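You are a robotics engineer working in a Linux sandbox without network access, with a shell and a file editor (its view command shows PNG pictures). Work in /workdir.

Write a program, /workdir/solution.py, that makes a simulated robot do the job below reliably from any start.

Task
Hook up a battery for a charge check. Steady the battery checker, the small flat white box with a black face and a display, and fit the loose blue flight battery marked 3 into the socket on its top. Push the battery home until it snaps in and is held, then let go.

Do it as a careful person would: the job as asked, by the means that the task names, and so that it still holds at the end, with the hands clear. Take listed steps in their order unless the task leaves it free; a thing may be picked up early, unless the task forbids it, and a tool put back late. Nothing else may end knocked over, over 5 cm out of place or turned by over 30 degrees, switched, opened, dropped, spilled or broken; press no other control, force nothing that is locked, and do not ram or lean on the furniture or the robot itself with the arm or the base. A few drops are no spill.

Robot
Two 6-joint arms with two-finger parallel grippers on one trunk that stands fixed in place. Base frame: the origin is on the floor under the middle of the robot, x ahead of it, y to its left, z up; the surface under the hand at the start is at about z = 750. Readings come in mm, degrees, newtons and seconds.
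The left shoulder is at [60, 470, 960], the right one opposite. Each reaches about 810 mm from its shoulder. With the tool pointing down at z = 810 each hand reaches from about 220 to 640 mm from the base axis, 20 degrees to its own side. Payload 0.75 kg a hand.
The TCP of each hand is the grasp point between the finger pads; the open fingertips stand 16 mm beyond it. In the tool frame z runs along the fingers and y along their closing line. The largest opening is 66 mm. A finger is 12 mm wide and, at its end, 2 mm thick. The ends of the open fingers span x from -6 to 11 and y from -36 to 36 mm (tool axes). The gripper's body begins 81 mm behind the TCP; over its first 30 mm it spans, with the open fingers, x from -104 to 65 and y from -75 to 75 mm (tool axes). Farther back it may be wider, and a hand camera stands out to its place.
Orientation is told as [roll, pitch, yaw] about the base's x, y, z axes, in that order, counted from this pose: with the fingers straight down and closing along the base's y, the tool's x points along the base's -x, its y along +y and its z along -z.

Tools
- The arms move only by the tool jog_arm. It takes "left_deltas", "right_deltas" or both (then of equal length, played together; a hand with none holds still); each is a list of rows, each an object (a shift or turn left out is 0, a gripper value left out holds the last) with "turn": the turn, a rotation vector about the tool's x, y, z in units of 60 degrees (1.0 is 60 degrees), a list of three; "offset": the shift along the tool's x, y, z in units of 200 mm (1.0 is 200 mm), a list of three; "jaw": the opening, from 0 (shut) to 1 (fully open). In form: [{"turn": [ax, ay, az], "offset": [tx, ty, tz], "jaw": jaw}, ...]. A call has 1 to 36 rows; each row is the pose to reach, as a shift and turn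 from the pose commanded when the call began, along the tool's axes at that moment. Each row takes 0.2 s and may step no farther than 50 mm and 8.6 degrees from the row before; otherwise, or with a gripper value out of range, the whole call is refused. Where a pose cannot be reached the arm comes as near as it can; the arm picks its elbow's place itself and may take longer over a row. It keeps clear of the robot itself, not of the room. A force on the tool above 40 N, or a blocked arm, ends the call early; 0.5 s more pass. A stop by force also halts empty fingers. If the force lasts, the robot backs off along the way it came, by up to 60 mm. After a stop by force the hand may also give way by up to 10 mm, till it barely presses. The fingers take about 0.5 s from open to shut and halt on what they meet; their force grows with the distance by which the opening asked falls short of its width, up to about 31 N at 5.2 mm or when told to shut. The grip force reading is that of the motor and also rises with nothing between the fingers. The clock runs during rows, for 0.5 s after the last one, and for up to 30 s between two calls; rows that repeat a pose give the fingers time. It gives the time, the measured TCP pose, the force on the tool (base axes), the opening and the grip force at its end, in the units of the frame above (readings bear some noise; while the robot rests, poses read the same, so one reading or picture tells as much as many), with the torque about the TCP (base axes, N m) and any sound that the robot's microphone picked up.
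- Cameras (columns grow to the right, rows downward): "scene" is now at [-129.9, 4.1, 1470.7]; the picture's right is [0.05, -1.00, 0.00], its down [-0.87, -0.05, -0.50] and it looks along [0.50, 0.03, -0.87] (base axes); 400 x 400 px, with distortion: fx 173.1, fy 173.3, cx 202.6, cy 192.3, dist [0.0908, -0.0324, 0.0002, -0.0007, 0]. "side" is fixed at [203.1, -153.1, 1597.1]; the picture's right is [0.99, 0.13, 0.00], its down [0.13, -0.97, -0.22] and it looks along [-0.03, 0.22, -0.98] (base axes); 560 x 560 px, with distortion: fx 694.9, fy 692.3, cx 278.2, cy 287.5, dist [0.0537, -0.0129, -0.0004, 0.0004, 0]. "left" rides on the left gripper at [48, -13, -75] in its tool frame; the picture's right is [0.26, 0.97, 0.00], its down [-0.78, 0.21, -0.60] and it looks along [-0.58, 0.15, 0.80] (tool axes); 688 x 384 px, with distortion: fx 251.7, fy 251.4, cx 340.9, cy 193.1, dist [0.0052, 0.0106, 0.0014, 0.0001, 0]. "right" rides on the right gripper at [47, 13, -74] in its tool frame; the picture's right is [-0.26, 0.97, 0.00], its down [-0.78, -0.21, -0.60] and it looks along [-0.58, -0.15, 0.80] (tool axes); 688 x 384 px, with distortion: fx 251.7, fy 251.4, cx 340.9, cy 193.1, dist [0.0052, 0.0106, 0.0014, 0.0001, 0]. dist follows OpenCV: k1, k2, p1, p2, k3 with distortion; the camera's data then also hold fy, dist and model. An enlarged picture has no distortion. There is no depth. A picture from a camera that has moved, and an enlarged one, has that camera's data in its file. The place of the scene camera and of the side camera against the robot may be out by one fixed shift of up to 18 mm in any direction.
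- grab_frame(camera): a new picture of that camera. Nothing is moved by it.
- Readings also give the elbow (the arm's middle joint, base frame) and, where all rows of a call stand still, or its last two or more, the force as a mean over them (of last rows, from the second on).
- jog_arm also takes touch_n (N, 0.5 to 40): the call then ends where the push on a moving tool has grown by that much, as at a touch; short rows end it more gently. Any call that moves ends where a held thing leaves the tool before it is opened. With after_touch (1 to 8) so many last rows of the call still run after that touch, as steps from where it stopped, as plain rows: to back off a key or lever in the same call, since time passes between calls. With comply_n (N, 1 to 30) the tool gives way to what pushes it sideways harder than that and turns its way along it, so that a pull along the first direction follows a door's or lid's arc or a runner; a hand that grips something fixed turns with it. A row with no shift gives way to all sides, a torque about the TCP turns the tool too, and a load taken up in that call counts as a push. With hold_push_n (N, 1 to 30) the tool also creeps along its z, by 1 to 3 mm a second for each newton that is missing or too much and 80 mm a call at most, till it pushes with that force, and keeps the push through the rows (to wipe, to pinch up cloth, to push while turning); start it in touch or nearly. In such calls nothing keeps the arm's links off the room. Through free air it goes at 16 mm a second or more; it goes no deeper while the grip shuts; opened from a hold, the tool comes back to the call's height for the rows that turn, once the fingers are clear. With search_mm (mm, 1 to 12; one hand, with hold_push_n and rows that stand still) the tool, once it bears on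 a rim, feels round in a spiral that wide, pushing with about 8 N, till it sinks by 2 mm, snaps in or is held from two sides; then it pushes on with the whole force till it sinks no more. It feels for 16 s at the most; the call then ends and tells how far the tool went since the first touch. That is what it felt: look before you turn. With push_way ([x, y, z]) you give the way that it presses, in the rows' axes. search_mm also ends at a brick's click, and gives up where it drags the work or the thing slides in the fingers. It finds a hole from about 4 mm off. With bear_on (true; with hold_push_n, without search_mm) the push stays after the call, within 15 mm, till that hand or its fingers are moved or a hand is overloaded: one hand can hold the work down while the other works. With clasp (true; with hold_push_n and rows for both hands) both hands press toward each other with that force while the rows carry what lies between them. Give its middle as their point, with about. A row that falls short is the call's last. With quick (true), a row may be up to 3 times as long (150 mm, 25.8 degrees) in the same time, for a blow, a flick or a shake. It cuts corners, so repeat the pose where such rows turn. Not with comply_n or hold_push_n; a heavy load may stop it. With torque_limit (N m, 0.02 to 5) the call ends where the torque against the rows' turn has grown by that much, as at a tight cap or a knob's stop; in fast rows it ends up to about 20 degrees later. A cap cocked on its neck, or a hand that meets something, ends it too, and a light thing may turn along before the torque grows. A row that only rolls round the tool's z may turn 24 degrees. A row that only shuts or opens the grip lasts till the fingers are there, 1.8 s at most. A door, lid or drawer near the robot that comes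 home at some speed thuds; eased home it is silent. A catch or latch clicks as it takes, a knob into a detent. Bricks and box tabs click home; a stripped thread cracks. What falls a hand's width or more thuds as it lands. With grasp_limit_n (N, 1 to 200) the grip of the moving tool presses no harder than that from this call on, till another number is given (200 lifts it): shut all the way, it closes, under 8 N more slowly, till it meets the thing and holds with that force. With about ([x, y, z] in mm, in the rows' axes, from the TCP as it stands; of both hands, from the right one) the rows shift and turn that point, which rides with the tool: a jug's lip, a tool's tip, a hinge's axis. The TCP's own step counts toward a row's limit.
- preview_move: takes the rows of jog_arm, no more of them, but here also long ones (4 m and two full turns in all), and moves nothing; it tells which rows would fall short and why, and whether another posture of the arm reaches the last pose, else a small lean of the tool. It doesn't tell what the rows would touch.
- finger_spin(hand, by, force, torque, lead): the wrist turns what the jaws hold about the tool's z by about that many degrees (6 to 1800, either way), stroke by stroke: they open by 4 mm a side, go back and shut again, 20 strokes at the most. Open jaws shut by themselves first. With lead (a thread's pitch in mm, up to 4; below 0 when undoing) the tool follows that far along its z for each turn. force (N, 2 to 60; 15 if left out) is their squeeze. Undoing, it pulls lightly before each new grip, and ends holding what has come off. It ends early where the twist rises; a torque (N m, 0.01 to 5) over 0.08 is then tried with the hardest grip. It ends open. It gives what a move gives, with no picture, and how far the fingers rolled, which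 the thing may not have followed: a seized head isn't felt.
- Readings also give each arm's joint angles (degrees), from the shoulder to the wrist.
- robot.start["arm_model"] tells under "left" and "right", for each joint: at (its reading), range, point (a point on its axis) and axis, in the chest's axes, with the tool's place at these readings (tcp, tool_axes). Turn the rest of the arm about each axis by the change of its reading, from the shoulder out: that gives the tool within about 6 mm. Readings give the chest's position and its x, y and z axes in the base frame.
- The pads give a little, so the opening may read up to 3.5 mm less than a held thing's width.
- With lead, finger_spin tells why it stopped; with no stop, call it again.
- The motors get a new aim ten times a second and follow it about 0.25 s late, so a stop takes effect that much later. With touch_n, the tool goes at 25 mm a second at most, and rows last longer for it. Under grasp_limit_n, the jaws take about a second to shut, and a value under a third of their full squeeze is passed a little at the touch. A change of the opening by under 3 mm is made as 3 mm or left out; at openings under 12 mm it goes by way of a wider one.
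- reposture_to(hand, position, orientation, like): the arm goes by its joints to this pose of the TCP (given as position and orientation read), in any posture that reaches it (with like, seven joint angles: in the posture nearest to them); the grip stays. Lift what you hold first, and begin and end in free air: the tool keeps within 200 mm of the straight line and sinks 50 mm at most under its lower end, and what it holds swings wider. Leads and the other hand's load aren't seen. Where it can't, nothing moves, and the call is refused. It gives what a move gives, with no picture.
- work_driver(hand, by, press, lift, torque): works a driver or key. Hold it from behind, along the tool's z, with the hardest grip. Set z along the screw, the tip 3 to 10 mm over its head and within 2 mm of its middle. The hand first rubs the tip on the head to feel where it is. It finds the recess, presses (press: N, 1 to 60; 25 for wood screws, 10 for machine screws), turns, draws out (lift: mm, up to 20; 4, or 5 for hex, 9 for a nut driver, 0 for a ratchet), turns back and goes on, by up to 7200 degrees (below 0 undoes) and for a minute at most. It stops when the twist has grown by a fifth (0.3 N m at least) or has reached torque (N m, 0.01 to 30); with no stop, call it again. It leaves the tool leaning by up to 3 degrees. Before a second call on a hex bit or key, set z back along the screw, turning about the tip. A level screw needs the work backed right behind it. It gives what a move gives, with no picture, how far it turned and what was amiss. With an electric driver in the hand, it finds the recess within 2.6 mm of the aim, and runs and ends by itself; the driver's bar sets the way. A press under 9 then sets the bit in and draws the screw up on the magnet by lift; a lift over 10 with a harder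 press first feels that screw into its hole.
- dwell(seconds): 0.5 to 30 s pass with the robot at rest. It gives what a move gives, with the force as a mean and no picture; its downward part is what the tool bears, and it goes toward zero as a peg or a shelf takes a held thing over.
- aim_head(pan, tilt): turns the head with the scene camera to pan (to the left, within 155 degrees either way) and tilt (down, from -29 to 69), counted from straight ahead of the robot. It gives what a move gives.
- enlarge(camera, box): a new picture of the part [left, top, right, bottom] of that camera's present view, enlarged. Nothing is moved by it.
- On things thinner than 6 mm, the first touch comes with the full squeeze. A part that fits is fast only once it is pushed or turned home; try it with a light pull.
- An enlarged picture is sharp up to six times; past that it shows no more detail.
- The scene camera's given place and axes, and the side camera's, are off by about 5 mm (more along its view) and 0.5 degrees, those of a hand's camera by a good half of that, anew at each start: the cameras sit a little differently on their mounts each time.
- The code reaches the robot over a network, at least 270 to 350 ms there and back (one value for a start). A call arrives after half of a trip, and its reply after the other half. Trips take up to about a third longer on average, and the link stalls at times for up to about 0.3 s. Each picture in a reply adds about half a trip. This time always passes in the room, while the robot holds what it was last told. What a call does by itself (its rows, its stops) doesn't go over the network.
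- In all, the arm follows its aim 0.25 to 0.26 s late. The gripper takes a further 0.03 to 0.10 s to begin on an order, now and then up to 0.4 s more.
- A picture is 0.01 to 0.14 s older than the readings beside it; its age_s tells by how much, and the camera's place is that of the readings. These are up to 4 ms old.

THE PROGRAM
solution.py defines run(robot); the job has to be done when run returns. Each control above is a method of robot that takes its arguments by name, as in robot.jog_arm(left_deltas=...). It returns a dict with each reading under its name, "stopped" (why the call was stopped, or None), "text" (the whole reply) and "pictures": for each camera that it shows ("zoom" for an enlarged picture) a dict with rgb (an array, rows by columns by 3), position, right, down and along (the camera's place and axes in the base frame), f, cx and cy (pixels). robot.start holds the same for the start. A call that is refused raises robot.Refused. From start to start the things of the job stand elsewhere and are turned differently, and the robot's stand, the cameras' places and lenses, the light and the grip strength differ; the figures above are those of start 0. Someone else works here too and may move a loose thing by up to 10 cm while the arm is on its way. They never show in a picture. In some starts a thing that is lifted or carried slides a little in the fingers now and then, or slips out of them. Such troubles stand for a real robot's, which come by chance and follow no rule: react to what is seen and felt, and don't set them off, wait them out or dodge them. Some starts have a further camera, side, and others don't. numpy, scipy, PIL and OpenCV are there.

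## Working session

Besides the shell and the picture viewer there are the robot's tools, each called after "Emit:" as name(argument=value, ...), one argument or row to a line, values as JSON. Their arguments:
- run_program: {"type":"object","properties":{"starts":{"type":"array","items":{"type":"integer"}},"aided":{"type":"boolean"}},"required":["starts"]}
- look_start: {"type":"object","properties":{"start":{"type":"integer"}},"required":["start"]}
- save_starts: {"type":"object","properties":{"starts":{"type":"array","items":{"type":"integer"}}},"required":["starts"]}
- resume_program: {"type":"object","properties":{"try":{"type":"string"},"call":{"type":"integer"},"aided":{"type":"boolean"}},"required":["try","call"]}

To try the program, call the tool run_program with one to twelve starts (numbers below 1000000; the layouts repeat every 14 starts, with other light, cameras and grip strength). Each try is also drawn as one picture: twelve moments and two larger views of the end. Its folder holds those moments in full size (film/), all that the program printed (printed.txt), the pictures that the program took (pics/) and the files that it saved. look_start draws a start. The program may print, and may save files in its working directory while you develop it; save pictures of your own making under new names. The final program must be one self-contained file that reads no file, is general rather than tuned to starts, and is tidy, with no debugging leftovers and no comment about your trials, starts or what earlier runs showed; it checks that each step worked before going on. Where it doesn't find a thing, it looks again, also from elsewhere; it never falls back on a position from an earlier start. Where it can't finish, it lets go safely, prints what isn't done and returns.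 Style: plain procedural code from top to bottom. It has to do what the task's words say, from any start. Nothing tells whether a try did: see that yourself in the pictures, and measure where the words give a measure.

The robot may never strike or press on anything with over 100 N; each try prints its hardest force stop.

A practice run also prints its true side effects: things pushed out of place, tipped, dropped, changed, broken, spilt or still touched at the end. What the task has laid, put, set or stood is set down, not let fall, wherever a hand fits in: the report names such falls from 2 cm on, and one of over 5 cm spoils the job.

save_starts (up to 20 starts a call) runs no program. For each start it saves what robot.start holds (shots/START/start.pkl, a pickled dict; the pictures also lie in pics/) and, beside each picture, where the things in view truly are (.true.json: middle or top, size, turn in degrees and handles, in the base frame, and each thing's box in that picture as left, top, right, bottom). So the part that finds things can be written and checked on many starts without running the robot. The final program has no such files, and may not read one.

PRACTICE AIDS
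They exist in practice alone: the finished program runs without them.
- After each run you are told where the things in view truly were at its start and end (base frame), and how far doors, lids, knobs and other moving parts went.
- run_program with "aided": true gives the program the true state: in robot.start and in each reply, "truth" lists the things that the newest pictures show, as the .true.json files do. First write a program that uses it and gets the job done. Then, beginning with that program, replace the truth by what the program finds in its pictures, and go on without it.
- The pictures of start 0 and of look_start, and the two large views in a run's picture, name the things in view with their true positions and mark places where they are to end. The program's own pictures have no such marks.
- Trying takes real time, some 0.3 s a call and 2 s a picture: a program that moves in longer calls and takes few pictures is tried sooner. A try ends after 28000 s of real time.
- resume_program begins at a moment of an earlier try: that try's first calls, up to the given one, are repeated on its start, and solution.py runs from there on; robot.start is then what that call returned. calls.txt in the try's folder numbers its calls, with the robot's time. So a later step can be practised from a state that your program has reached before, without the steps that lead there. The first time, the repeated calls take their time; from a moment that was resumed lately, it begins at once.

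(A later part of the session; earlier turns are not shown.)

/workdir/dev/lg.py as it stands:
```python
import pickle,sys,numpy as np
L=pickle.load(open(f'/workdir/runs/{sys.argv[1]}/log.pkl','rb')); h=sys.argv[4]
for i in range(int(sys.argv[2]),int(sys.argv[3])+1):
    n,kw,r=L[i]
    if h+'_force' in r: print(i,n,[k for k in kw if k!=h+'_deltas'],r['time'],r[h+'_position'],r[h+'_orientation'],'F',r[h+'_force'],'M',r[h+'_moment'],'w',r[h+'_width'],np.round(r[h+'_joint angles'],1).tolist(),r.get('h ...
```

```bash
cd /workdir && cat dev/n/hooks.py && cat dev/tr.sh && cat dev/ed.py && cat dev/n/resume.py dev/n/x6.py && ls runs | tail -20 && dev/b.sh
```

```text
# ---- development hooks ----
import pickle, time, os
from PIL import Image
np.set_printoptions(precision=1, suppress=True, linewidth=220)
NOTES = []; LAST = {}
TRACE = open('trace.txt', 'w'); _print = print
def say(*a): _print(*a, file=TRACE, flush=True)
def print(*a): say(*a); a[0] == 'plan' or _print(*[str(x)[:90] for x in a])
def pp(T): return f"{T[:3,3]} {Rotation.from_matrix(T[:3,:3]).as_euler('xyz',degrees=True)}"
def extra(r):
    return [l for l in r['text'].split('\n') if not any(l.startswith(k) for k in ('time','left_','right_','chest','head')) and 'allow a turn' not in l]
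class Log:
    def __init__(s, robot):
        s.r = robot; s.start = robot.start; s.L = [('start', {}, s.strip(robot.start))]; s.Refused = robot.Refused
    def strip(s, r):
        d = {k: v for k, v in r.items() if k != 'pictures'}
        d['pictures'] = {c: {a: b for a, b in p.items() if a != 'rgb'} for c, p in r.get('pictures', {}).items()}
        return d
    def __getattr__(s, n):
        f = getattr(s.r, n)
        def g(**kw):
            r = f(**kw); s.L.append((n, kw, s.strip(r)))
            if n not in ('enlarge', 'grab_frame') and extra(r) != LAST.get('extra', []): LAST['extra'] = extra(r); extra(r) and say('   !', len(s.L)-1, extra(r))
            return r
        return g
def keep(rig, more):
    pickle.dump((len(rig['robot'].L) - 1, {h: {k: v for k, v in rig[h].items() if k != 'lens'} for h in HANDS}, more), open(f"state{len(rig['robot'].L)-1}.pkl", 'wb'))
def note(rig, text):
    pic, fits = LAST['pic'], LAST['fits']
    im = np.ascontiguousarray(pic['rgb'].copy())
    for kind, (pose, score, *_) in fits.items():
        pts = outline(CHECKER if kind == 'C' else BATTERY, carried(inverse(pose), pic['position']))[0][::2]
        for u, v in project(pic, carried(pose, pts)):
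            if abs(u) < 5000 and abs(v) < 5000: cv2.circle(im, (int(u*16), int(v*16)), 16, (255, 0, 0) if kind == 'C' else (0, 255, 0), -1, cv2.LINE_AA, 4)
    text = f"{len(NOTES)} c{len(rig['robot'].L)-1} t{rig['reply']['time']:.0f} {text} " + ' '.join(f'{k}{v[1]:.2f}' for k, v in fits.items())
    cv2.putText(im, text, (4, im.shape[0]-8), 0, .6, (255, 255, 0), 1, cv2.LINE_AA)
    Image.fromarray(im).save(f'note{len(NOTES):03d}.jpg', quality=88)
    NOTES.append((dict(pic, rgb=cv2.imencode('.png', pic['rgb'])[1]), dict(fits), text, {k: v for k, v in rig['reply'].items() if k != 'pictures'}))
    return text
def wrap(name):
    def deco(g):
        f = globals()[name]; globals()[name] = lambda *a, **k: g(f, *a, **k)
    return deco
@wrap('close_up')
def _(f, rig, *a):
    if LAST.get('fits'): report(rig)
    LAST['pic'] = f(rig, *a); LAST['fits'] = {}; LAST['cam'] = a[0]; LAST['rig'] = rig; LAST['tool'] = where(rig, a[0]) if a[0] in HANDS else None; return LAST['pic']
def report(rig):
    fits, tool = LAST['fits'], LAST['tool']
    if not fits: return
    line = note(rig, LAST['cam'])
    if len(fits) == 2:
        S = inverse(fits['C'][0] @ in_socket())
        line += f" C {fits['C'][0][:3,3]} {heading(fits['C'][0]):.1f} rel {pp(S @ fits['B'][0])} tip {carried(S @ tool, TIP)}"
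    else:
        pose = list(fits.values())[0][0]; line += ' ' + pp(pose)
        if tool is not None: line += f" tip {carried(inverse(pose) @ tool, TIP)}"
    if len(fits) == 2: line += f" F {np.array(rig['reply'][LAST['cam'] + '_force']) @ fits['C'][0][:3,:3]}" + ' LIT' * bool(LAST.pop('lit', 0))
    say(line); LAST['fits'] = {}
@wrap('locate')
def _(f, pic, model, expect, span, cover=(), tilt=3.0):
    r = f(pic, model, expect, span, cover, tilt); LAST['fits']['C' if model is CHECKER else 'B'] = (*r, expect, span, cover); return r
@wrap('far_look')
def _(f, rig, camera, model, *a):
    r = f(rig, camera, model, *a); LAST['fits']['C' if model is CHECKER else 'B'] = (*r, *a); report(rig); return r
@wrap('display_lit')
def _(f, pic, checker):
    LAST['lit'] = f(pic, checker); return LAST['lit']
for _n in ('turn_over', 'grasp', 'raise_to_carry', 'set_down', 'steady', 'bring_over', 'lay', 'push_home', 'draw_back', 'carry_on'):
    def _g(f, rig, *a, _n=_n, **k):
        say(f'-- {_n} c{len(rig["robot"].L)-1}', *[x for x in a if isinstance(x, (str, tuple))])
        keep(rig, dict(args=a, grasp=rig['grasp'], held=rig.get('held'), fit=rig['fit'], tried=list(rig['tried']), doubted=set(rig['doubted'])))
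        return f(rig, *a, **k)
    wrap(_n)(_g)
@wrap('touch_down')
def _(f, rig, hand, contact, steps):
    n = len(rig['robot'].L)
    try: return f(rig, hand, contact, steps)
    finally: say('touch', hand, np.array([r[hand + '_position'][2] - contact[2, 3] for _, _, r in rig['robot'].L[n:]]), 'Fz', np.array([r[hand + '_force'][2] for _, _, r in rig['robot'].L[n:]]).round().astype(int))
@wrap('look_at_touch')
def _(f, rig, hand, *a):
    r = f(rig, hand, *a); say('depth', hand, round(rig[hand]['depth'], 1)); return r
@wrap('let_go')
def _(f, rig):
    n, hand = len(rig['robot'].L), rig['grasp'][0]; p = where(rig, hand)[:3, 3]
    try: return f(rig)
    finally: say('letgo', *[r[hand + '_position'] - p for _, _, r in rig['robot'].L[n:]])
for _n in ('hand_look', 'socket_look'):
    @wrap(_n)
    def _(f, rig, *a, **k):
        try: return f(rig, *a, **k)
        finally: report(rig)
@wrap('run')
def _(f, robot):
    robot = Log(robot); t = time.process_time()
    try: f(robot)
    finally:
        pickle.dump(robot.L, open('log.pkl', 'wb')); pickle.dump(NOTES, open('notes.pkl', 'wb')); print('cpu', round(time.process_time() - t))
#!/bin/bash
# usage: tr.sh run from to
sed -n "${2:-1},${3:-999}p" /workdir/runs/$1/trace.txt | grep -v " scene " | sed -E 's/ +/ /g; s/\[ /[/g; s/ t[0-9]+ / /; s/left/L/; s/right/R/' | cut -c1-190
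H,S,A,M,T=[f'/workdir/dev/n/{x}.py' for x in ('0_head','1_see','2_arm','3_move','4_steps')]; K='/workdir/dev/n/hooks.py'
def sub(f, a, b, n=1):
    s=open(f).read(); assert s.count(a)>=1, (f,a)
    if n==1: assert s.count(a)==1,(f,a,s.count(a))
    open(f,'w').write(s.replace(a,b))
def fn(f, name, new):
    import re
    s=open(f).read(); m=re.search(r'^def '+name+r'\(.*?(?=^\S|\Z)', s.replace('\ndef '+name+'(', '\ndef '+name+'(',1), re.S|re.M)
    a=s.index('def '+name+'('); m=re.compile(r'\n\n\n(?=\S)|\n*\Z').search(s,a)
    open(f,'w').write(s[:a]+new.strip('\n')+s[m.start():])
def resume(robot, run, call, start):
    st = pickle.load(open(f'/workdir/runs/{run}/log.pkl', 'rb'))
    n, arms, more = pickle.load(open(f'/workdir/runs/{run}/state{call}.pkl', 'rb'))
    blank = lambda p, s: dict(p, rgb=np.zeros(s + (3,), np.uint8))
    pics = st[0][2]['pictures']
    rig = {'robot': robot, 'reply': [r for _, _, r in st[:call + 1] if 'left_position' in r][-1], 'head': blank(pics['scene'], (400, 400))}
    for h in HANDS: rig[h] = dict(arms[h], lens=blank(pics[h], (384, 688)))
    rig.update({k: v for k, v in more.items() if k != 'args'}); rig.setdefault('fit', 'left')
    return rig, more['args']
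def run(robot):
    robot = Log(robot)
    rig, args = resume(robot, '017_start0', 29, 0)
    pts = corners(frame(None, (255, -190, 800)), (-70, -110, -50), (70, 90, 50))
    close_up(rig, 'scene', pts, 2)
    robot.enlarge(camera='side', box=[230, 230, 400, 400])
    # look from the side with the left hand
    goal = frame(turned(z=-100) @ turned(y=0) @ DOWN, (370, 0, 830))
    for g in (frame(turned(z=-120) @ turned(y=-25) @ DOWN, (340, -60, 815)),):
        print(in_reach(rig['left'], g, 0), joints_for(rig['left'], g))
        travel(rig, 'left', g)
        robot.grab_frame(camera='left')
006_start3
007_start5
008_start5
009_start0
010_start9
011_start9
012_start9
013_start9
014_start9
015_start9
016_start0
016_start1
017_start0
017_start2
017_start3
017_start4
018_start0
019_start0
019_start2
019_start3
```

Emit:
run_program(
  starts=[0,7,8,10],
)

```text
start 0: the program ran to its end; ended at 143 s after 76 calls; force stops 0; side effects: none; picture: runs/020_start0/film.png
truly, at the start (base frame, mm): battery checker middle [250.0, -112.0, 764.0], turned 119.0 degrees; white remote elevator stick middle [515.0, 230.0, 803.0], turned to 0.0 degrees (shut 0.0, open 22.0); white remote right steering trim button middle [496.0, 229.0, 786.0], slid to -0.0 (shut 0.0, open 1.0); white remote left steering trim button middle [495.0, 243.0, 786.0], slid to -0.0 (shut 0.0, open 1.0); white remote flight mode switch middle [490.0, 275.0, 787.0], slid to 4.0 (shut 0.0, open 8.0); white remote nose-up trim button middle [503.0, 253.0, 786.0], slid to -0.0 (shut 0.0, open 1.0); white remote aileron gimbal middle [515.0, 230.0, 786.0], turned to 0.0 degrees (shut -22.0, open 22.0); white remote power button middle [508.0, 276.0, 786.0], slid to -0.0 (shut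 0.0, open 1.0); white remote throttle stick middle [502.0, 319.0, 802.0], turned to -0.0 degrees (shut 0.0, open 32.0); number 3 flight battery middle [300.0, 100.0, 754.0], turned -90.0 degrees; remote control middle [488.0, 274.0, 768.0], turned -85.0 degrees; white remote rudder gimbal middle [508.0, 319.0, 786.0], turned to 0.0 degrees (shut -22.0, open 22.0); bench scale tare button middle [474.0, -155.0, 769.0], slid to -0.0 (shut 0.0, open 2.0); bench scale middle [560.0, -100.0, 759.0], turned -90.0 degrees; starboard sport plane propeller middle [717.0, 178.0, 796.0], turned to -0.0 degrees (shut 0.0, open 360.0); balsa sheet middle [540.0, -330.0, 753.0], turned -96.0 degrees
truly, at the end (base frame, mm): battery checker middle [254.0, -109.0, 764.0], turned 120.0 degrees; white remote flight mode switch middle [490.0, 275.0, 787.0], slid to 4.0 (shut 0.0, open 8.0); white remote throttle stick middle [502.0, 319.0, 802.0], turned to -0.0 degrees (shut 0.0, open 32.0); white remote left steering trim button middle [495.0, 243.0, 786.0], slid to -0.0 (shut 0.0, open 1.0); white remote right steering trim button middle [496.0, 229.0, 786.0], slid to -0.0 (shut 0.0, open 1.0); remote control middle [488.0, 274.0, 768.0], turned -85.0 degrees; white remote power button middle [508.0, 276.0, 786.0], slid to -0.0 (shut 0.0, open 1.0); white remote elevator stick middle [515.0, 230.0, 803.0], turned to 0.0 degrees (shut 0.0, open 22.0); white remote rudder gimbal middle [508.0, 319.0, 786.0], turned to 0.0 degrees (shut -22.0, open 22.0); white remote aileron gimbal middle [515.0, 230.0, 786.0], turned to 0.0 degrees (shut -22.0, open 22.0); bench scale tare button middle [474.0, -155.0, 769.0], slid to -0.0 (shut 0.0, open 2.0); number 3 flight battery middle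 [242.0, -84.0, 775.0], turned 120.0 degrees; balsa sheet middle [540.0, -330.0, 753.0], turned -96.0 degrees; plywood doubler middle [475.0, -530.0, 751.0], turned -79.0 degrees; bench scale middle [560.0, -100.0, 759.0], turned -90.0 degrees; spare wing panel middle [695.0, -330.0, 754.0], turned -90.0 degrees
truly, parts that move: white remote elevator stick turns from 0 (shut) to 22 (open) degrees: 0 at the start, 0 to 0 on the way, 0 at the end; white remote right steering trim button slides from 0 (shut) to 1 (open) mm: -0 at the start, -0 to -0 on the way, -0 at the end; white remote left steering trim button slides from 0 (shut) to 1 (open) mm: -0 at the start, -0 to -0 on the way, -0 at the end; white remote flight mode switch slides from 0 (shut) to 8 (open) mm: 4 at the start, 4 to 4 on the way, 4 at the end; white remote nose-up trim button slides from 0 (shut) to 1 (open) mm: -0 at the start, -0 to -0 on the way, -0 at the end; white remote aileron gimbal turns from -22 (shut) to 22 (open) degrees: 0 at the start, 0 to 0 on the way, 0 at the end; white remote power button slides from 0 (shut) to 1 (open) mm: -0 at the start, -0 to -0 on the way, -0 at the end; white remote throttle stick turns from 0 (shut) to 32 (open) degrees: -0 at the start, -0 to -0 on the way, -0 at the end
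The battery is home and held, and the display shows its charge.
cpu 13

start 7: the program ran to its end; ended at 299 s after 162 calls; force stops 0; side effects: none; picture: runs/020_start7/film.png
truly, at the start (base frame, mm): battery checker middle [380.0, -37.0, 764.0], turned 178.0 degrees; white remote elevator stick middle [515.0, 230.0, 803.0], turned to 0.0 degrees (shut 0.0, open 22.0); white remote left steering trim button middle [495.0, 243.0, 786.0], slid to -0.0 (shut 0.0, open 1.0); white remote right steering trim button middle [496.0, 230.0, 786.0], slid to -0.0 (shut 0.0, open 1.0); white remote flight mode switch middle [490.0, 276.0, 787.0], slid to 4.0 (shut 0.0, open 8.0); white remote nose-up trim button middle [503.0, 254.0, 786.0], slid to -0.0 (shut 0.0, open 1.0); white remote aileron gimbal middle [515.0, 230.0, 786.0], turned to 0.0 degrees (shut -22.0, open 22.0); white remote throttle stick middle [502.0, 319.0, 802.0], turned to -0.0 degrees (shut 0.0, open 32.0); white remote nose-down trim button middle [516.0, 256.0, 786.0], slid to -0.0 (shut 0.0, open 1.0); white remote power button middle [508.0, 276.0, 786.0], slid to -0.0 (shut 0.0, open 1.0); white remote light button middle [499.0, 299.0, 786.0], slid to -0.0 (shut 0.0, open 1.0); white remote right turning trim button middle [489.0, 308.0, 786.0], slid to -0.0 (shut 0.0, open 1.0); white remote rate button middle [512.0, 298.0, 786.0], slid to -0.0 (shut 0.0, open 1.0); white remote left turning trim button middle [488.0, 321.0, 786.0], slid to -0.0 (shut 0.0, open 1.0); remote control middle [488.0, 274.0, 768.0], turned -85.0 degrees; white remote rudder gimbal middle [508.0, 320.0, 786.0], turned to 0.0 degrees (shut -22.0, open 22.0)
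truly, at the end (base frame, mm): battery checker middle [386.0, -39.0, 764.0], turned -175.0 degrees; white remote flight mode switch middle [490.0, 276.0, 787.0], slid to 4.0 (shut 0.0, open 8.0); white remote right turning trim button middle [489.0, 308.0, 786.0], slid to -0.0 (shut 0.0, open 1.0); white remote left turning trim button middle [488.0, 321.0, 786.0], slid to -0.0 (shut 0.0, open 1.0); white remote throttle stick middle [502.0, 319.0, 802.0], turned to -0.0 degrees (shut 0.0, open 32.0); white remote left steering trim button middle [495.0, 243.0, 786.0], slid to -0.0 (shut 0.0, open 1.0); white remote light button middle [499.0, 299.0, 786.0], slid to -0.0 (shut 0.0, open 1.0); white remote right steering trim button middle [496.0, 230.0, 786.0], slid to -0.0 (shut 0.0, open 1.0); white remote nose-up trim button middle [503.0, 254.0, 786.0], slid to -0.0 (shut 0.0, open 1.0); remote control middle [488.0, 274.0, 768.0], turned -85.0 degrees; white remote power button middle [508.0, 276.0, 786.0], slid to -0.0 (shut 0.0, open 1.0); white remote elevator stick middle [515.0, 230.0, 803.0], turned to 0.0 degrees (shut 0.0, open 22.0); white remote rudder gimbal middle [508.0, 320.0, 786.0], turned to 0.0 degrees (shut -22.0, open 22.0); white remote rate button middle [512.0, 298.0, 786.0], slid to -0.0 (shut 0.0, open 1.0); white remote nose-down trim button middle [516.0, 256.0, 786.0], slid to -0.0 (shut 0.0, open 1.0); white remote aileron gimbal middle [515.0, 230.0, 786.0], turned to 0.0 degrees (shut -22.0, open 22.0)
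truly, parts that move: white remote elevator stick turns from 0 (shut) to 22 (open) degrees: 0 at the start, 0 to 0 on the way, 0 at the end; white remote left steering trim button slides from 0 (shut) to 1 (open) mm: -0 at the start, -0 to -0 on the way, -0 at the end; white remote right steering trim button slides from 0 (shut) to 1 (open) mm: -0 at the start, -0 to -0 on the way, -0 at the end; white remote flight mode switch slides from 0 (shut) to 8 (open) mm: 4 at the start, 4 to 4 on the way, 4 at the end; white remote nose-up trim button slides from 0 (shut) to 1 (open) mm: -0 at the start, -0 to -0 on the way, -0 at the end; white remote aileron gimbal turns from -22 (shut) to 22 (open) degrees: 0 at the start, 0 to 0 on the way, 0 at the end; white remote throttle stick turns from 0 (shut) to 32 (open) degrees: -0 at the start, -0 to -0 on the way, -0 at the end; white remote nose-down trim button slides from 0 (shut) to 1 (open) mm: -0 at the start, -0 to -0 on the way, -0 at the end
The battery is home and held, and the display shows its charge.
cpu 25

start 8: the program ran to its end; ended at 155 s after 89 calls; force stops 0; side effects: none; picture: runs/020_start8/film.png
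truly, at the start (base frame, mm): battery checker middle [264.0, -70.0, 764.0], turned 50.0 degrees; number 3 flight battery middle [350.0, 50.0, 754.0], turned -90.0 degrees; white remote elevator stick middle [565.0, 180.0, 803.0], turned to 0.0 degrees (shut 0.0, open 22.0); white remote flight mode switch middle [540.0, 225.0, 787.0], slid to 4.0 (shut 0.0, open 8.0); white remote aileron gimbal middle [565.0, 180.0, 786.0], turned to 0.0 degrees (shut -22.0, open 22.0); white remote power button middle [558.0, 226.0, 786.0], slid to -0.0 (shut 0.0, open 1.0); remote control middle [538.0, 224.0, 768.0], turned -85.0 degrees; white remote throttle stick middle [552.0, 269.0, 802.0], turned to -0.0 degrees (shut 0.0, open 32.0); white remote rudder gimbal middle [558.0, 269.0, 786.0], turned to 0.0 degrees (shut -22.0, open 22.0); bench scale tare button middle [524.0, -205.0, 769.0], slid to -0.0 (shut 0.0, open 2.0); bench scale middle [610.0, -150.0, 759.0], turned -90.0 degrees; starboard sport plane propeller middle [767.0, 128.0, 796.0], turned to -0.0 degrees (shut 0.0, open 360.0); port sport plane propeller middle [761.0, 0.0, 796.0], turned to -0.0 degrees (shut 0.0, open 360.0); balsa sheet middle [590.0, -380.0, 753.0], turned -96.0 degrees
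truly, at the end (base frame, mm): battery checker middle [266.0, -69.0, 764.0], turned 48.0 degrees; white remote throttle stick middle [552.0, 269.0, 802.0], turned to -0.0 degrees (shut 0.0, open 32.0); white remote flight mode switch middle [540.0, 225.0, 787.0], slid to 4.0 (shut 0.0, open 8.0); white remote rudder gimbal middle [558.0, 269.0, 786.0], turned to 0.0 degrees (shut -22.0, open 22.0); remote control middle [538.0, 224.0, 768.0], turned -85.0 degrees; white remote power button middle [558.0, 226.0, 786.0], slid to -0.0 (shut 0.0, open 1.0); number 3 flight battery middle [286.0, -50.0, 775.0], turned 50.0 degrees; white remote elevator stick middle [565.0, 180.0, 803.0], turned to 0.0 degrees (shut 0.0, open 22.0); white remote aileron gimbal middle [565.0, 180.0, 786.0], turned to 0.0 degrees (shut -22.0, open 22.0); balsa sheet middle [590.0, -380.0, 753.0], turned -96.0 degrees; bench scale middle [610.0, -150.0, 759.0], turned -90.0 degrees; plywood doubler middle [525.0, -580.0, 751.0], turned -79.0 degrees; instruction leaflet middle [608.0, 544.0, 750.0], its own corners [[508.0, 614.0, 750.0], [508.0, 474.0, 750.0], [708.0, 474.0, 750.0], [708.0, 614.0, 750.0]], 100% lying open; port propeller middle [663.0, 516.0, 795.0], turned to 0.0 degrees (shut 0.0, open 360.0); spare wing panel middle [745.0, -380.0, 754.0], turned -90.0 degrees
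truly, parts that move: white remote elevator stick turns from 0 (shut) to 22 (open) degrees: 0 at the start, 0 to 0 on the way, 0 at the end; white remote flight mode switch slides from 0 (shut) to 8 (open) mm: 4 at the start, 4 to 4 on the way, 4 at the end; white remote aileron gimbal turns from -22 (shut) to 22 (open) degrees: 0 at the start, 0 to 0 on the way, 0 at the end; white remote power button slides from 0 (shut) to 1 (open) mm: -0 at the start, -0 to -0 on the way, -0 at the end; white remote throttle stick turns from 0 (shut) to 32 (open) degrees: -0 at the start, -0 to -0 on the way, -0 at the end; white remote rudder gimbal turns from -22 (shut) to 22 (open) degrees: 0 at the start, 0 to 0 on the way, 0 at the end; bench scale tare button slides from 0 (shut) to 2 (open) mm: -0 at the start, -0 to -0 on the way, -0 at the end; starboard sport plane propeller turns from 0 (shut) to 360 (open) degrees: -0 at the start, -0 to -0 on the way, -0 at the end
The battery is home and held, and the display shows its charge.
cpu 11

start 10: the program ran to its end; ended at 146 s after 82 calls; force stops 0; side effects: none; picture: runs/020_start10/film.png
truly, at the start (base frame, mm): battery checker middle [349.0, 19.0, 764.0], turned -152.0 degrees; bench scale tare button middle [474.0, -105.0, 769.0], slid to -0.0 (shut 0.0, open 2.0); number 3 flight battery middle [300.0, 150.0, 754.0], turned -90.0 degrees; bench scale middle [560.0, -50.0, 759.0], turned -90.0 degrees; white remote throttle stick middle [502.0, 369.0, 802.0], turned to -0.0 degrees (shut 0.0, open 32.0); white remote flight mode switch middle [490.0, 325.0, 787.0], slid to 4.0 (shut 0.0, open 8.0); white remote elevator stick middle [515.0, 280.0, 803.0], turned to 0.0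 degrees (shut 0.0, open 22.0); white remote power button middle [508.0, 326.0, 786.0], slid to -0.0 (shut 0.0, open 1.0); white remote aileron gimbal middle [515.0, 280.0, 786.0], turned to 0.0 degrees (shut -22.0, open 22.0); remote control middle [488.0, 324.0, 768.0], turned -85.0 degrees; balsa sheet middle [540.0, -280.0, 753.0], turned -96.0 degrees; balsa offcut middle [689.0, 6.0, 753.0], turned -98.0 degrees; port sport plane propeller middle [711.0, 100.0, 796.0], turned to -0.0 degrees (shut 0.0, open 360.0); thrust stand knob middle [759.0, 3.0, 784.0], turned to 0.0 degrees (shut 0.0, open 180.0); thrust stand switch middle [759.0, -105.0, 780.0], slid to 0.0 (shut 0.0, open 10.0)
truly, at the end (base frame, mm): battery checker middle [352.0, 19.0, 764.0], turned -148.0 degrees; white remote flight mode switch middle [490.0, 325.0, 787.0], slid to 4.0 (shut 0.0, open 8.0); white remote elevator stick middle [515.0, 280.0, 803.0], turned to 0.0 degrees (shut 0.0, open 22.0); remote control middle [488.0, 324.0, 768.0], turned -85.0 degrees; white remote throttle stick middle [502.0, 369.0, 802.0], turned to -0.0 degrees (shut 0.0, open 32.0); white remote power button middle [508.0, 326.0, 786.0], slid to -0.0 (shut 0.0, open 1.0); white remote aileron gimbal middle [515.0, 280.0, 786.0], turned to 0.0 degrees (shut -22.0, open 22.0); balsa sheet middle [540.0, -280.0, 753.0], turned -96.0 degrees; bench scale tare button middle [474.0, -105.0, 769.0], slid to -0.0 (shut 0.0, open 2.0); plywood doubler middle [475.0, -480.0, 751.0], turned -79.0 degrees; number 3 flight battery middle [327.0, 6.0, 774.0], turned -152.0 degrees; bench scale middle [560.0, -50.0, 759.0], turned -90.0 degrees; sanding block middle [620.0, -450.0, 765.0], turned -10.0 degrees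; foam offcut middle [474.0, -584.0, 753.0], turned -70.0 degrees; spare wing panel middle [695.0, -280.0, 754.0], turned -90.0 degrees; starboard sport plane propeller middle [717.0, 228.0, 796.0], turned to -0.0 degrees (shut 0.0, open 360.0)
truly, parts that move: bench scale tare button slides from 0 (shut) to 2 (open) mm: -0 at the start, -0 to -0 on the way, -0 at the end; white remote throttle stick turns from 0 (shut) to 32 (open) degrees: -0 at the start, -0 to -0 on the way, -0 at the end; white remote flight mode switch slides from 0 (shut) to 8 (open) mm: 4 at the start, 4 to 4 on the way, 4 at the end; white remote elevator stick turns from 0 (shut) to 22 (open) degrees: 0 at the start, 0 to 0 on the way, 0 at the end; white remote power button slides from 0 (shut) to 1 (open) mm: -0 at the start, -0 to -0 on the way, -0 at the end; white remote aileron gimbal turns from -22 (shut) to 22 (open) degrees: 0 at the start, 0 to 0 on the way, 0 at the end; port sport plane propeller turns from 0 (shut) to 360 (open) degrees: -0 at the start, -0 to -0 on the way, -0 at the end; thrust stand knob turns from 0 (shut) to 180 (open) degrees: 0 at the start, 0 to 0 on the way, 0 at the end
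The battery is home and held, and the display shows its charge.
cpu 16
```

```bash
cd /workdir && dev/tr.sh 020_start7; cat runs/020_start7/printed.txt
```

```text
-- carry_on c0
plan L (-90, 0) 27 23 True [-46.3 29.7 31.7] [146.4 -33.4 5.4]
-- grasp c5 L (-90, 0)
4 c8 L B0.72 [299.5 103.1 747.6] [0.8 1.8 -87.9] tip [-1.1 12.6 69.2]
5 c10 L B0.80 [301.9 103.5 748.7] [-0.8 1. -87.9] tip [-1.2 -3.5 29.7]
6 c12 L B0.85 [301.6 103.4 748.7] [-1.1 0.5 -88. ] tip [-0.5 -2.1 18.8]
touch L [9.6 6.2 4.3 2.9 2.8 2.8] Fz [5 6 5 11 16 21]
7 c19 L B0.95 [301.7 103.2 748.4] [-1.1 0.5 -87.9] tip [1.6 -1.1 3.1]
depth L -3.9
8 c23 L B0.95 [304. 103.7 751.8] [-1. 0.2 -87.9] tip [-0.2 -1.9 1.6]
-- raise_to_carry c25
9 c30 L B0.89 [320.1 282.2 807.8] [-1.5 -0.3 -68.5] tip [1.6 -0.6 2.2]
-- steady c30 R
10 c32 R C0.72 [378.9 -36.4 757.4] [0.9 -1.9 176.3] tip [-41.7 15.5 80.6]
11 c35 R C0.76 [380.8 -36.4 756.7] [0.9 -2. 176.3] tip [-30.7 23.1 53. ]
12 c38 R C0.77 [381.2 -35.9 756.8] [1. -2.2 176.4] tip [-34. 22. 40.6]
touch R [6.4 2.8 1.3 -0.3 -1.1 -1. -1.2] Fz [5 5 5 5 8 9 11]
13 c46 R C0.83 [381.6 -34.9 755.7] [0.5 -1.9 176. ] tip [-35.3 20.9 23.4]
depth R -0.1
-- bring_over c46
14 c50 L C0.91 B0.89 C [381.9 -37.1 751.3] -179.8 rel [-4.6 -18.7 26.8] [0.1 1.7 -1.4] tip [-3.3 -18.3 29.9] F [13. -23.3 -0.5]
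-- lay c50
15 c52 L C0.75 B0.78 C [381.6 -36.9 751.5] -179.8 rel [-0.2 -7.2 14.7] [0.1 -0. -0.1] tip [1.1 -4.6 18.1] F [14. -25.9 0.3]
16 c55 L C0.85 B0.75 C [381.7 -37.1 751.4] -179.8 rel [-0.1 -2.8 6.7] [-0. -0.1 -0.2] tip [1.3 -0.6 9.9] F [14.5 -24.2 0.3]
17 c58 L C0.86 B0.77 C [381.9 -37.7 751.4] -179.4 rel [-0.3 -3.1 1.5] [-0.1 -0. -0.2] tip [1.1 -0.9 4.4] F [-3.5 5.1 -0.3]
-- push_home c58
18 c59 L C0.86 B0.76 C [381.9 -37.7 751.4] -179.4 rel [-0.3 -3.1 1.4] [-0.1 -0. -0.3] tip [1.1 -0.9 4.4] F [-3.5 5.1 -0.3]
19 c61 L C0.85 B0.75 C [382. -37.9 751.5] -179.2 rel [-0.4 -2.9 1.3] [0.1 0.1 -0.5] tip [1.2 -0.7 4.1] F [-8.4 13.6 2.1]
20 c63 L C0.86 B0.74 C [382.3 -39. 751.7] -178.4 rel [-0.4 -2.8 1.2] [0.5 0.3 -1.1] tip [1.1 -0.9 3.8] F [-4.7 8.3 2.9]
21 c65 L C0.86 B0.75 C [382.6 -39.1 751.3] -178.3 rel [-0.4 -2.6 1. ] [0.7 0.3 -1.2] tip [1.3 -0.6 4.1] F [-4.6 7.2 6.7]
22 c67 L C0.86 B0.75 C [382.6 -39.5 751.4] -178.0 rel [-0.4 -2.7 1. ] [0.8 0.4 -1.5] tip [1.2 -0.5 3.9] F [12.3 -23.8 4.7]
23 c69 L C0.87 B0.79 C [383.4 -40.9 751.5] -177.0 rel [-0.5 -2.6 0.8] [1.2 0.6 -2.5] tip [1.4 -0.4 3.7] F [8.3 -15.9 10. ]
 ! 70 ['heard: snap']
24 c71 L C0.85 B0.76 C [384.2 -42.5 751.5] -176.3 rel [0. -3.4 -0.3] [1.6 0.8 -3. ] tip [1.6 -1.3 2.8] F [-8.1 15.9 14.9] LIT
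 ! 73 ['heard: pop']
letgo [0.1 -0.2 0.1] [-0.3 0.4 -2.6] [0. 3. 3.3] [0.1 0.9 6.5] [-0.6 1.1 33.3]
25 c77 L C0.82 B0.93 C [383.8 -42.2 751.4] -176.4 rel [0.1 -2.6 -0.8] [2.5 0.7 -2.8] tip [2.2 -2.1 36.2] F [-8.1 15.3 -7. ]
26 c78 R C0.82 [384.1 -40.8 756.3] [0.6 -1.6 179.3] tip [-33.8 16. 22.4]
-- draw_back c79
-- carry_on c89
plan L (-90, 24) 40 22 True [-40.8 33.4 33.1] [-153.3 -28.1 -91.8]
-- steady c94 R
31 c96 R C0.80 [382.4 -39.4 755.6] [-0. -2.7 179.4] tip [-32.9 20.6 87.1]
32 c99 R C0.74 [383.8 -39.4 755.2] [-0.7 -2.9 179.5] tip [-31.1 21. 53.2]
33 c102 R C0.71 [384.8 -39.5 755.3] [-0.5 -2.5 179.4] tip [-31.8 22.9 36.8]
touch R [8.1 6.3 5.3 2.3 0.8 0.5 0.6 0.2] Fz [5 5 4 6 8 9 11 12]
34 c111 R C0.78 [387. -36.2 755.7] [-0.1 -2.3 179.8] tip [-31.7 21.2 22.3]
depth R 0.5
-- grasp c111 L (-90, 24)
35 c113 L B0.89 [356.6 -38.7 774.1] [-0.2 -1. -178.7] tip [-1.4 -5.2 63.1]
36 c116 L B1.00 [357.5 -38.4 773.4] [-0. -1.7 -178.6] tip [1.1 -2.2 34.8]
37 c118 L B1.00 [357.8 -38.4 773.5] [0.2 -2.5 -178.4] tip [0.9 -3.6 20.5]
touch L [6.9 5.9 1.4 -0.4 -0.6 -0.5] Fz [5 5 6 5 8 9]
38 c125 L B0.97 [358.2 -38.3 773.2] [0.7 -3.4 -178.3] tip [0.3 -2.8 2.2]
depth L -3.7
39 c129 L B0.91 [358.4 -38.1 773.3] [0.9 -4.7 -178.1] tip [-1.7 -3. 4.3]
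40 c132 L C0.89 B0.92 C [387.5 -38.1 751.9] -175.4 rel [-1.9 -0.9 0.5] [1.2 -2.2 -5.4] tip [-1. -6. 4.8] F [7.3 -8.6 1.3]
-- lay c132
41 c135 L C0.93 B0.90 C [387.6 -38.1 751.5] -174.8 rel [-1.4 -0.5 2.6] [-0.2 -0.1 -2.6] tip [-0.4 -5.5 6.7] F [-2.5 6.3 -7.2]
42 c138 L C0.92 B0.94 C [387.9 -37.5 751.4] -175.1 rel [0.2 -2.4 2.8] [-0.2 -0.1 0.5] tip [1.7 -7.2 7. ] F [6.1 -9.5 0.5]
-- push_home c138
43 c139 L C0.92 B0.91 C [387.9 -37.5 751.5] -175.1 rel [0.2 -2.4 2.8] [-0.2 -0. 0.5] tip [1.7 -7.2 6.9] F [6.1 -9.5 0.5]
44 c141 L C0.92 B0.93 C [387.9 -37.4 751.5] -175.2 rel [-0.2 -2. 2.6] [-0.2 -0. 0.6] tip [1.4 -6.9 6.8] F [7.6 -13.2 4.9]
45 c143 L C0.91 B0.90 C [388. -37.5 751.7] -175.1 rel [-0.3 -1.4 2.3] [-0.1 0.1 0.5] tip [1.2 -6.5 6.3] F [7. -12.7 6.7]
46 c145 L C0.91 B0.92 C [388.1 -38.6 751.6] -174.3 rel [-0.5 -1. 2.1] [0.3 0.2 -0.3] tip [0.9 -6.3 6. ] F [3.9 -6.6 10. ]
 ! 146 ['heard: snap']
47 c147 L C0.91 B0.93 C [388.5 -39.8 751.5] -173.4 rel [-0.6 -0.9 1.9] [0.8 0.3 -1.1] tip [0.7 -6. 5.9] F [4.2 -7.2 12.3] LIT
letgo [-0.9 1.2 -0.1] [1. 0.9 0.4] [1.7 1.4 8.7] [1.3 1.2 12.7] [0.6 1.8 35.5]
48 c153 L C0.91 B0.94 C [387.5 -38.8 751.4] -173.6 rel [-0.1 -1.9 1.6] [1. 0.5 -1.2] tip [0. -6.8 41.4] F [-2.5 3.9 -7.9] LIT
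-- draw_back c153
The battery is home and held, and the display shows its charge.
cpu 25
The battery is home and held, and the display shows its charge.
cpu 25
```

View /workdir/runs/020_start7/film.png

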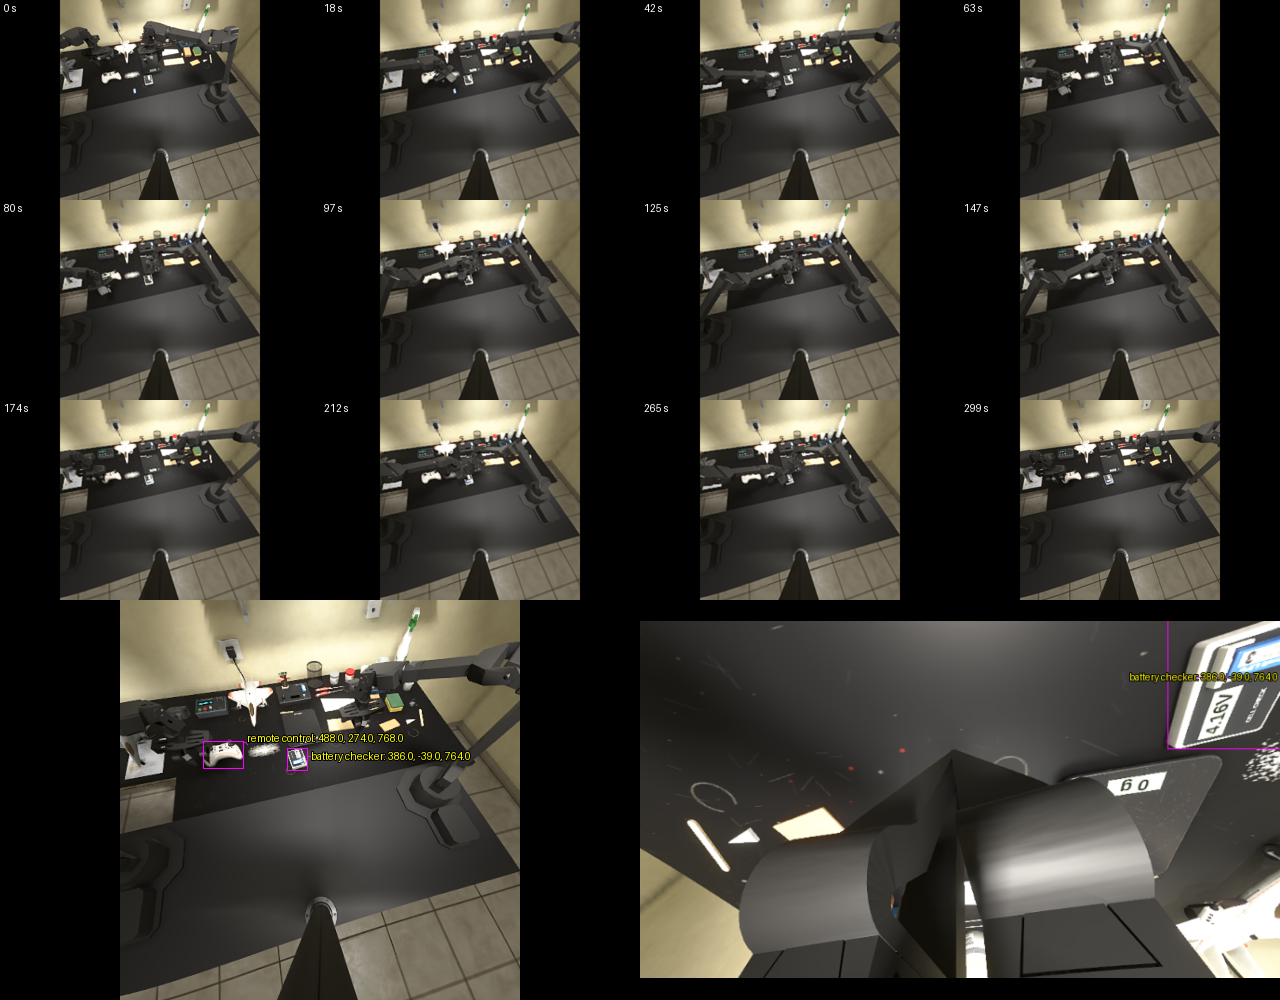

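```bash
cd /workdir && python3 dev/lg.py 020_start7 56 77 left; for s in 0 8 10; do echo == $s; dev/tr.sh 020_start$s | grep -A14 push_home | cut -c1-170; done
```

```text
56 jog_arm [] 109.1 [353.2, -31.6, 791.8] [1.4, 0.7, 90.6] F [-7.7, 12.4, 5.8] M [0.33, 0.15, 0.01] w 18.9 [59.1, 59.7, 0.0, 43.5, 1.6, 76.9, 149.3] 
57 jog_arm [] 111.4 [353.5, -32.0, 792.2] [1.3, 0.7, 91.0] F [3.5, -5.1, -0.4] M [0.17, 0.07, -0.03] w 18.9 [59.2, 59.7, 0.0, 43.4, 1.6, 76.9, 149.7] 
60 jog_arm [] 114.4 [353.5, -32.4, 792.0] [1.2, 0.9, 91.0] F [8.6, -13.5, 1.9] M [0.36, 0.22, -0.04] w 18.9 [59.2, 59.7, 0.0, 43.5, 1.6, 76.6, 149.8] 
62 jog_arm [] 117.2 [353.8, -33.6, 791.9] [1.0, 1.2, 91.0] F [5.0, -8.2, 2.8] M [0.39, 0.16, -0.06] w 18.9 [59.2, 59.7, 0.0, 43.5, 1.6, 76.2, 149.8] 
64 jog_arm [] 120.0 [353.9, -34.1, 791.7] [1.0, 1.4, 91.0] F [4.9, -7.1, 6.6] M [0.39, 0.2, -0.06] w 18.9 [59.2, 59.6, 0.0, 43.7, 1.6, 75.9, 149.8] 
66 jog_arm [] 122.5 [353.9, -34.7, 791.7] [0.9, 1.5, 91.0] F [-13.0, 23.3, 5.0] M [0.29, 0.15, -0.05] w 18.9 [59.3, 59.6, 0.0, 43.6, 1.6, 75.8, 149.8] 
68 jog_arm [] 124.9 [354.5, -36.5, 791.5] [0.7, 1.9, 91.0] F [-8.9, 15.4, 10.2] M [0.41, 0.16, -0.01] w 18.9 [59.3, 59.7, 0.0, 43.5, 1.6, 75.4, 149.9] 
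70 jog_arm [] 127.3 [355.1, -37.6, 790.6] [0.5, 2.3, 91.1] F [9.4, -15.4, 14.7] M [0.49, 0.33, -0.02] w 18.9 [59.3, 59.6, 0.0, 43.9, 1.6, 74.7, 150.0] snap
72 jog_arm [] 129.7 [355.2, -37.8, 790.7] [0.4, 2.3, 91.2] F [-6.9, 8.8, 0.3] M [-0.36, 0.0, 0.06] w 18.9 [59.3, 59.7, 0.0, 43.7, 1.6, 74.8, 150.1] 
73 jog_arm [] 132.1 [354.8, -37.2, 788.0] [0.4, 2.3, 91.2] F [11.5, -19.1, 0.5] M [0.29, 0.12, 0.02] w 40.0 [59.3, 59.7, 0.0, 44.2, 1.6, 74.2, 150.1] pop
74 jog_arm [] 134.5 [355.1, -34.6, 793.9] [0.4, 1.4, 91.0] F [7.1, -11.1, -7.2] M [-0.37, -0.12, 0.0] w 40.0 [59.3, 59.4, 0.0, 43.7, 1.1, 75.8, 150.1] 
75 jog_arm [] 136.6 [355.2, -36.7, 797.1] [0.2, 2.2, 91.4] F [17.1, -28.4, -6.3] M [0.36, 0.11, -0.06] w 40.0 [59.3, 59.0, 0.0, 44.0, 1.3, 75.3, 150.4] 
76 jog_arm [] 139.1 [354.5, -36.5, 823.9] [0.5, 2.2, 91.4] F [8.9, -14.7, -7.2] M [-0.03, -0.12, -0.02] w 40.0 [59.3, 57.1, 0.0, 42.5, 1.6, 78.7, 150.3] 
== 0
-- push_home c53
18 c54 L C0.95 B0.93 C [247.2 -113.9 750.3] 120.3 rel [-0.4 -1.8 4. ] [-0.1 -0.1 0.9] tip [-0.8 -1.6 8. ] F [1.9 -0.9 2.9]
19 c56 L C0.95 B0.94 C [247.6 -113.9 750.4] 120.3 rel [-0.5 -1.6 1.4] [-0. -0.1 0.7] tip [-0.9 -0.7 5.9] F [9.2 -1.8 5.8]
20 c58 L C0.93 B0.96 C [247.2 -113.9 749.9] 120.4 rel [-0.8 -1.5 1.2] [-0.1 0.1 0.6] tip [-1.5 -1.1 6.1] F [11.1 -3.9 9.8]
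21 c60 L C0.92 B0.91 C [247.3 -114.1 750. ] 120.5 rel [-1.1 -1.3 1.9] [-0.1 0.2 0.5] tip [-1.7 -1.2 5.5] F [20.5 -6.4 12.6]
 ! 61 ['heard: snap']
22 c62 L C0.93 B0.97 C [248.1 -114.8 750.1] 120.6 rel [-0.8 -1.5 0.9] [-0.1 0.3 0.4] tip [-1.1 -0.9 5.2] F [-0.3 -0.2 19.5] LIT
letgo [0.2 0.3 -0.1] [0.1 0.6 0.3] [0.4 3.7 1.9] [0.3 0.2 11. ] [0.5 0.9 33.8]
23 c68 L C0.91 B0.94 C [249. -114.4 750.5] 120.7 rel [-0.1 -1.3 1.8] [0.6 -0.3 0.4] tip [-0.8 -1.2 38.5] F [-8.5 1.9 -7.1] LIT
-- draw_back c68
The battery is home and held, and the display shows its charge.
cpu 13
== 8
-- push_home c61
20 c62 L C0.98 B0.99 C [259.5 -73.9 755.1] 46.5 rel [0.2 -2. 2.6] [0.2 0.1 -0. ] tip [1.1 -5.2 3.2] F [-10.5 -23.9 -4.5]
21 c64 L C1.00 B0.98 C [259.3 -73.6 754.9] 46.5 rel [-0.1 -2.6 2.7] [0. 0.2 -0. ] tip [1. -6.2 3.4] F [-8.9 -18.9 -3.1]
22 c66 L C0.99 B0.99 C [259.5 -73.7 754.9] 46.5 rel [-0.3 -3.1 2.5] [-0.2 0.3 0. ] tip [0.8 -6.4 3.4] F [-6.6 -17.4 0.3]
23 c68 L C0.89 B0.96 C [259.9 -74. 754.9] 46.1 rel [-0.4 -3.3 2.6] [-0.4 0.4 0.6] tip [1.1 -6.5 3.3] F [-3.3 -9.1 3.6]
24 c70 L C0.88 B0.93 C [260.5 -74.4 754.8] 45.5 rel [-0.5 -3.5 2.5] [-0.8 0.4 1.1] tip [0.9 -6.3 3.2] F [-1.8 -5.2 6. ]
 ! 71 ['heard: snap']
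25 c72 L C0.87 B0.93 C [260.8 -74.7 754.9] 45.1 rel [-0.3 -3.2 2.1] [-1. 0.4 1.4] tip [1. -6.3 2.6] F [-3.2 -10.9 8.8]
letgo [0.1 0. 0.1] [1.3 0.5 0.2] [0.9 1.6 7.5] [1.7 0.2 13. ] [1.8 0.2 35. ]
26 c78 L C0.93 B0.97 C [260.8 -74.8 755.1] 44.9 rel [-0.1 -2.4 1.6] [-0.1 2.5 1.3] tip [1.8 -7.3 37.1] F [1.1 0.6 -7.8]
27 c79 R C0.80 [268.6 -78.1 742.1] [-3.3 0.2 47.1] tip [-30. -21. 23.6]
-- draw_back c80
The battery is home and held, and the display shows its charge.
cpu 11
== 10
-- push_home c54
19 c55 L C0.81 B0.84 C [353.4 23.2 749.7] -150.0 rel [1.2 -2.3 1.5] [-0. 0. -0.1] tip [2.6 -3.9 9.6] F [1.6 -16. 3.9]
20 c57 L C0.81 B0.89 C [353.3 22.7 749.7] -149.6 rel [1.1 -2.1 1.4] [0.1 -0.2 -0.2] tip [2.2 -3.9 9.6] F [1.5 -15.2 9. ]
21 c59 L C0.81 B0.87 C [354.2 21.8 749.6] -148.8 rel [0.9 -1.5 1.2] [0.5 -0.3 -0.9] tip [2.4 -3.9 9.7] F [1.8 -11.4 12.8]
22 c61 L C0.81 B0.87 C [354.8 20.3 749.6] -147.6 rel [0.7 -0.1 0.3] [1.2 -0.3 -1.6] tip [2.3 -3.5 9.3] F [0.2 -9.5 15.3]
23 c63 L C0.81 B0.84 C [355. 19.5 749.7] -147.0 rel [0.2 -3.4 0.4] [1.7 -0.3 -2.5] tip [1.9 -2.7 8.7] F [1.5 -7.1 17.7]
24 c65 L C0.82 B0.66 C [355. 19.5 749.8] -146.9 rel [-0.2 -2.4 1.3] [2.2 -0.2 -3.9] tip [1.5 -1. 8.2] F [1. -10.9 19.3]
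 ! 66 ['heard: snap']
25 c67 L C0.81 B0.78 C [355.4 19.5 749.6] -147.1 rel [-0.3 -1. -0.4] [2.4 -0.1 -3.6] tip [1.3 -0.2 6.2] F [1.1 -7. 20. ] LIT
letgo [0.2 0. 0. ] [1.6 1.2 -0.5] [-0.3 5.1 2.2] [2.7 1.2 12.2] [0.5 0.8 33.8]
26 c73 L C0.91 B1.00 C [354.7 20.8 749.8] -146.8 rel [-0. -2.2 -0.1] [0. 0.2 -3.2] tip [1.3 -0.3 39.8] F [-0.4 -1.8 -8.6] LIT
-- draw_back c73
The battery is home and held, and the display shows its charge.
cpu 16
```

```bash
cd /workdir && python3 dev/raw.py 020_start7 18 23 24 25 && cat dev/raw.py dev/lg.py
```

```text
import pickle,cv2,numpy as np,sys
from PIL import Image
N=pickle.load(open(f'/workdir/runs/{sys.argv[1]}/notes.pkl','rb'))
idx=[int(a) for a in sys.argv[2:]]; W=Image.new('RGB',(2*560,(len(idx)+1)//2*313))
for k,i in enumerate(idx):
    m=cv2.imdecode(N[i][0]['rgb'],1); m=cv2.resize(m,(int(m.shape[1]*313/m.shape[0]),313),interpolation=cv2.INTER_AREA)
    cv2.putText(m,N[i][2],(3,308),0,.45,(255,255,0),1); W.paste(Image.fromarray(m),(k%2*560,k//2*313))
W.save('/tmp/m.jpg',quality=90)
import pickle,sys,numpy as np
L=pickle.load(open(f'/workdir/runs/{sys.argv[1]}/log.pkl','rb')); h=sys.argv[4]
for i in range(int(sys.argv[2]),int(sys.argv[3])+1):
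    n,kw,r=L[i]
    if h+'_force' in r: print(i,n,[k for k in kw if k!=h+'_deltas'],r['time'],r[h+'_position'],r[h+'_orientation'],'F',r[h+'_force'],'M',r[h+'_moment'],'w',r[h+'_width'],np.round(r[h+'_joint angles'],1).tolist(),r.get('heard',''))
```

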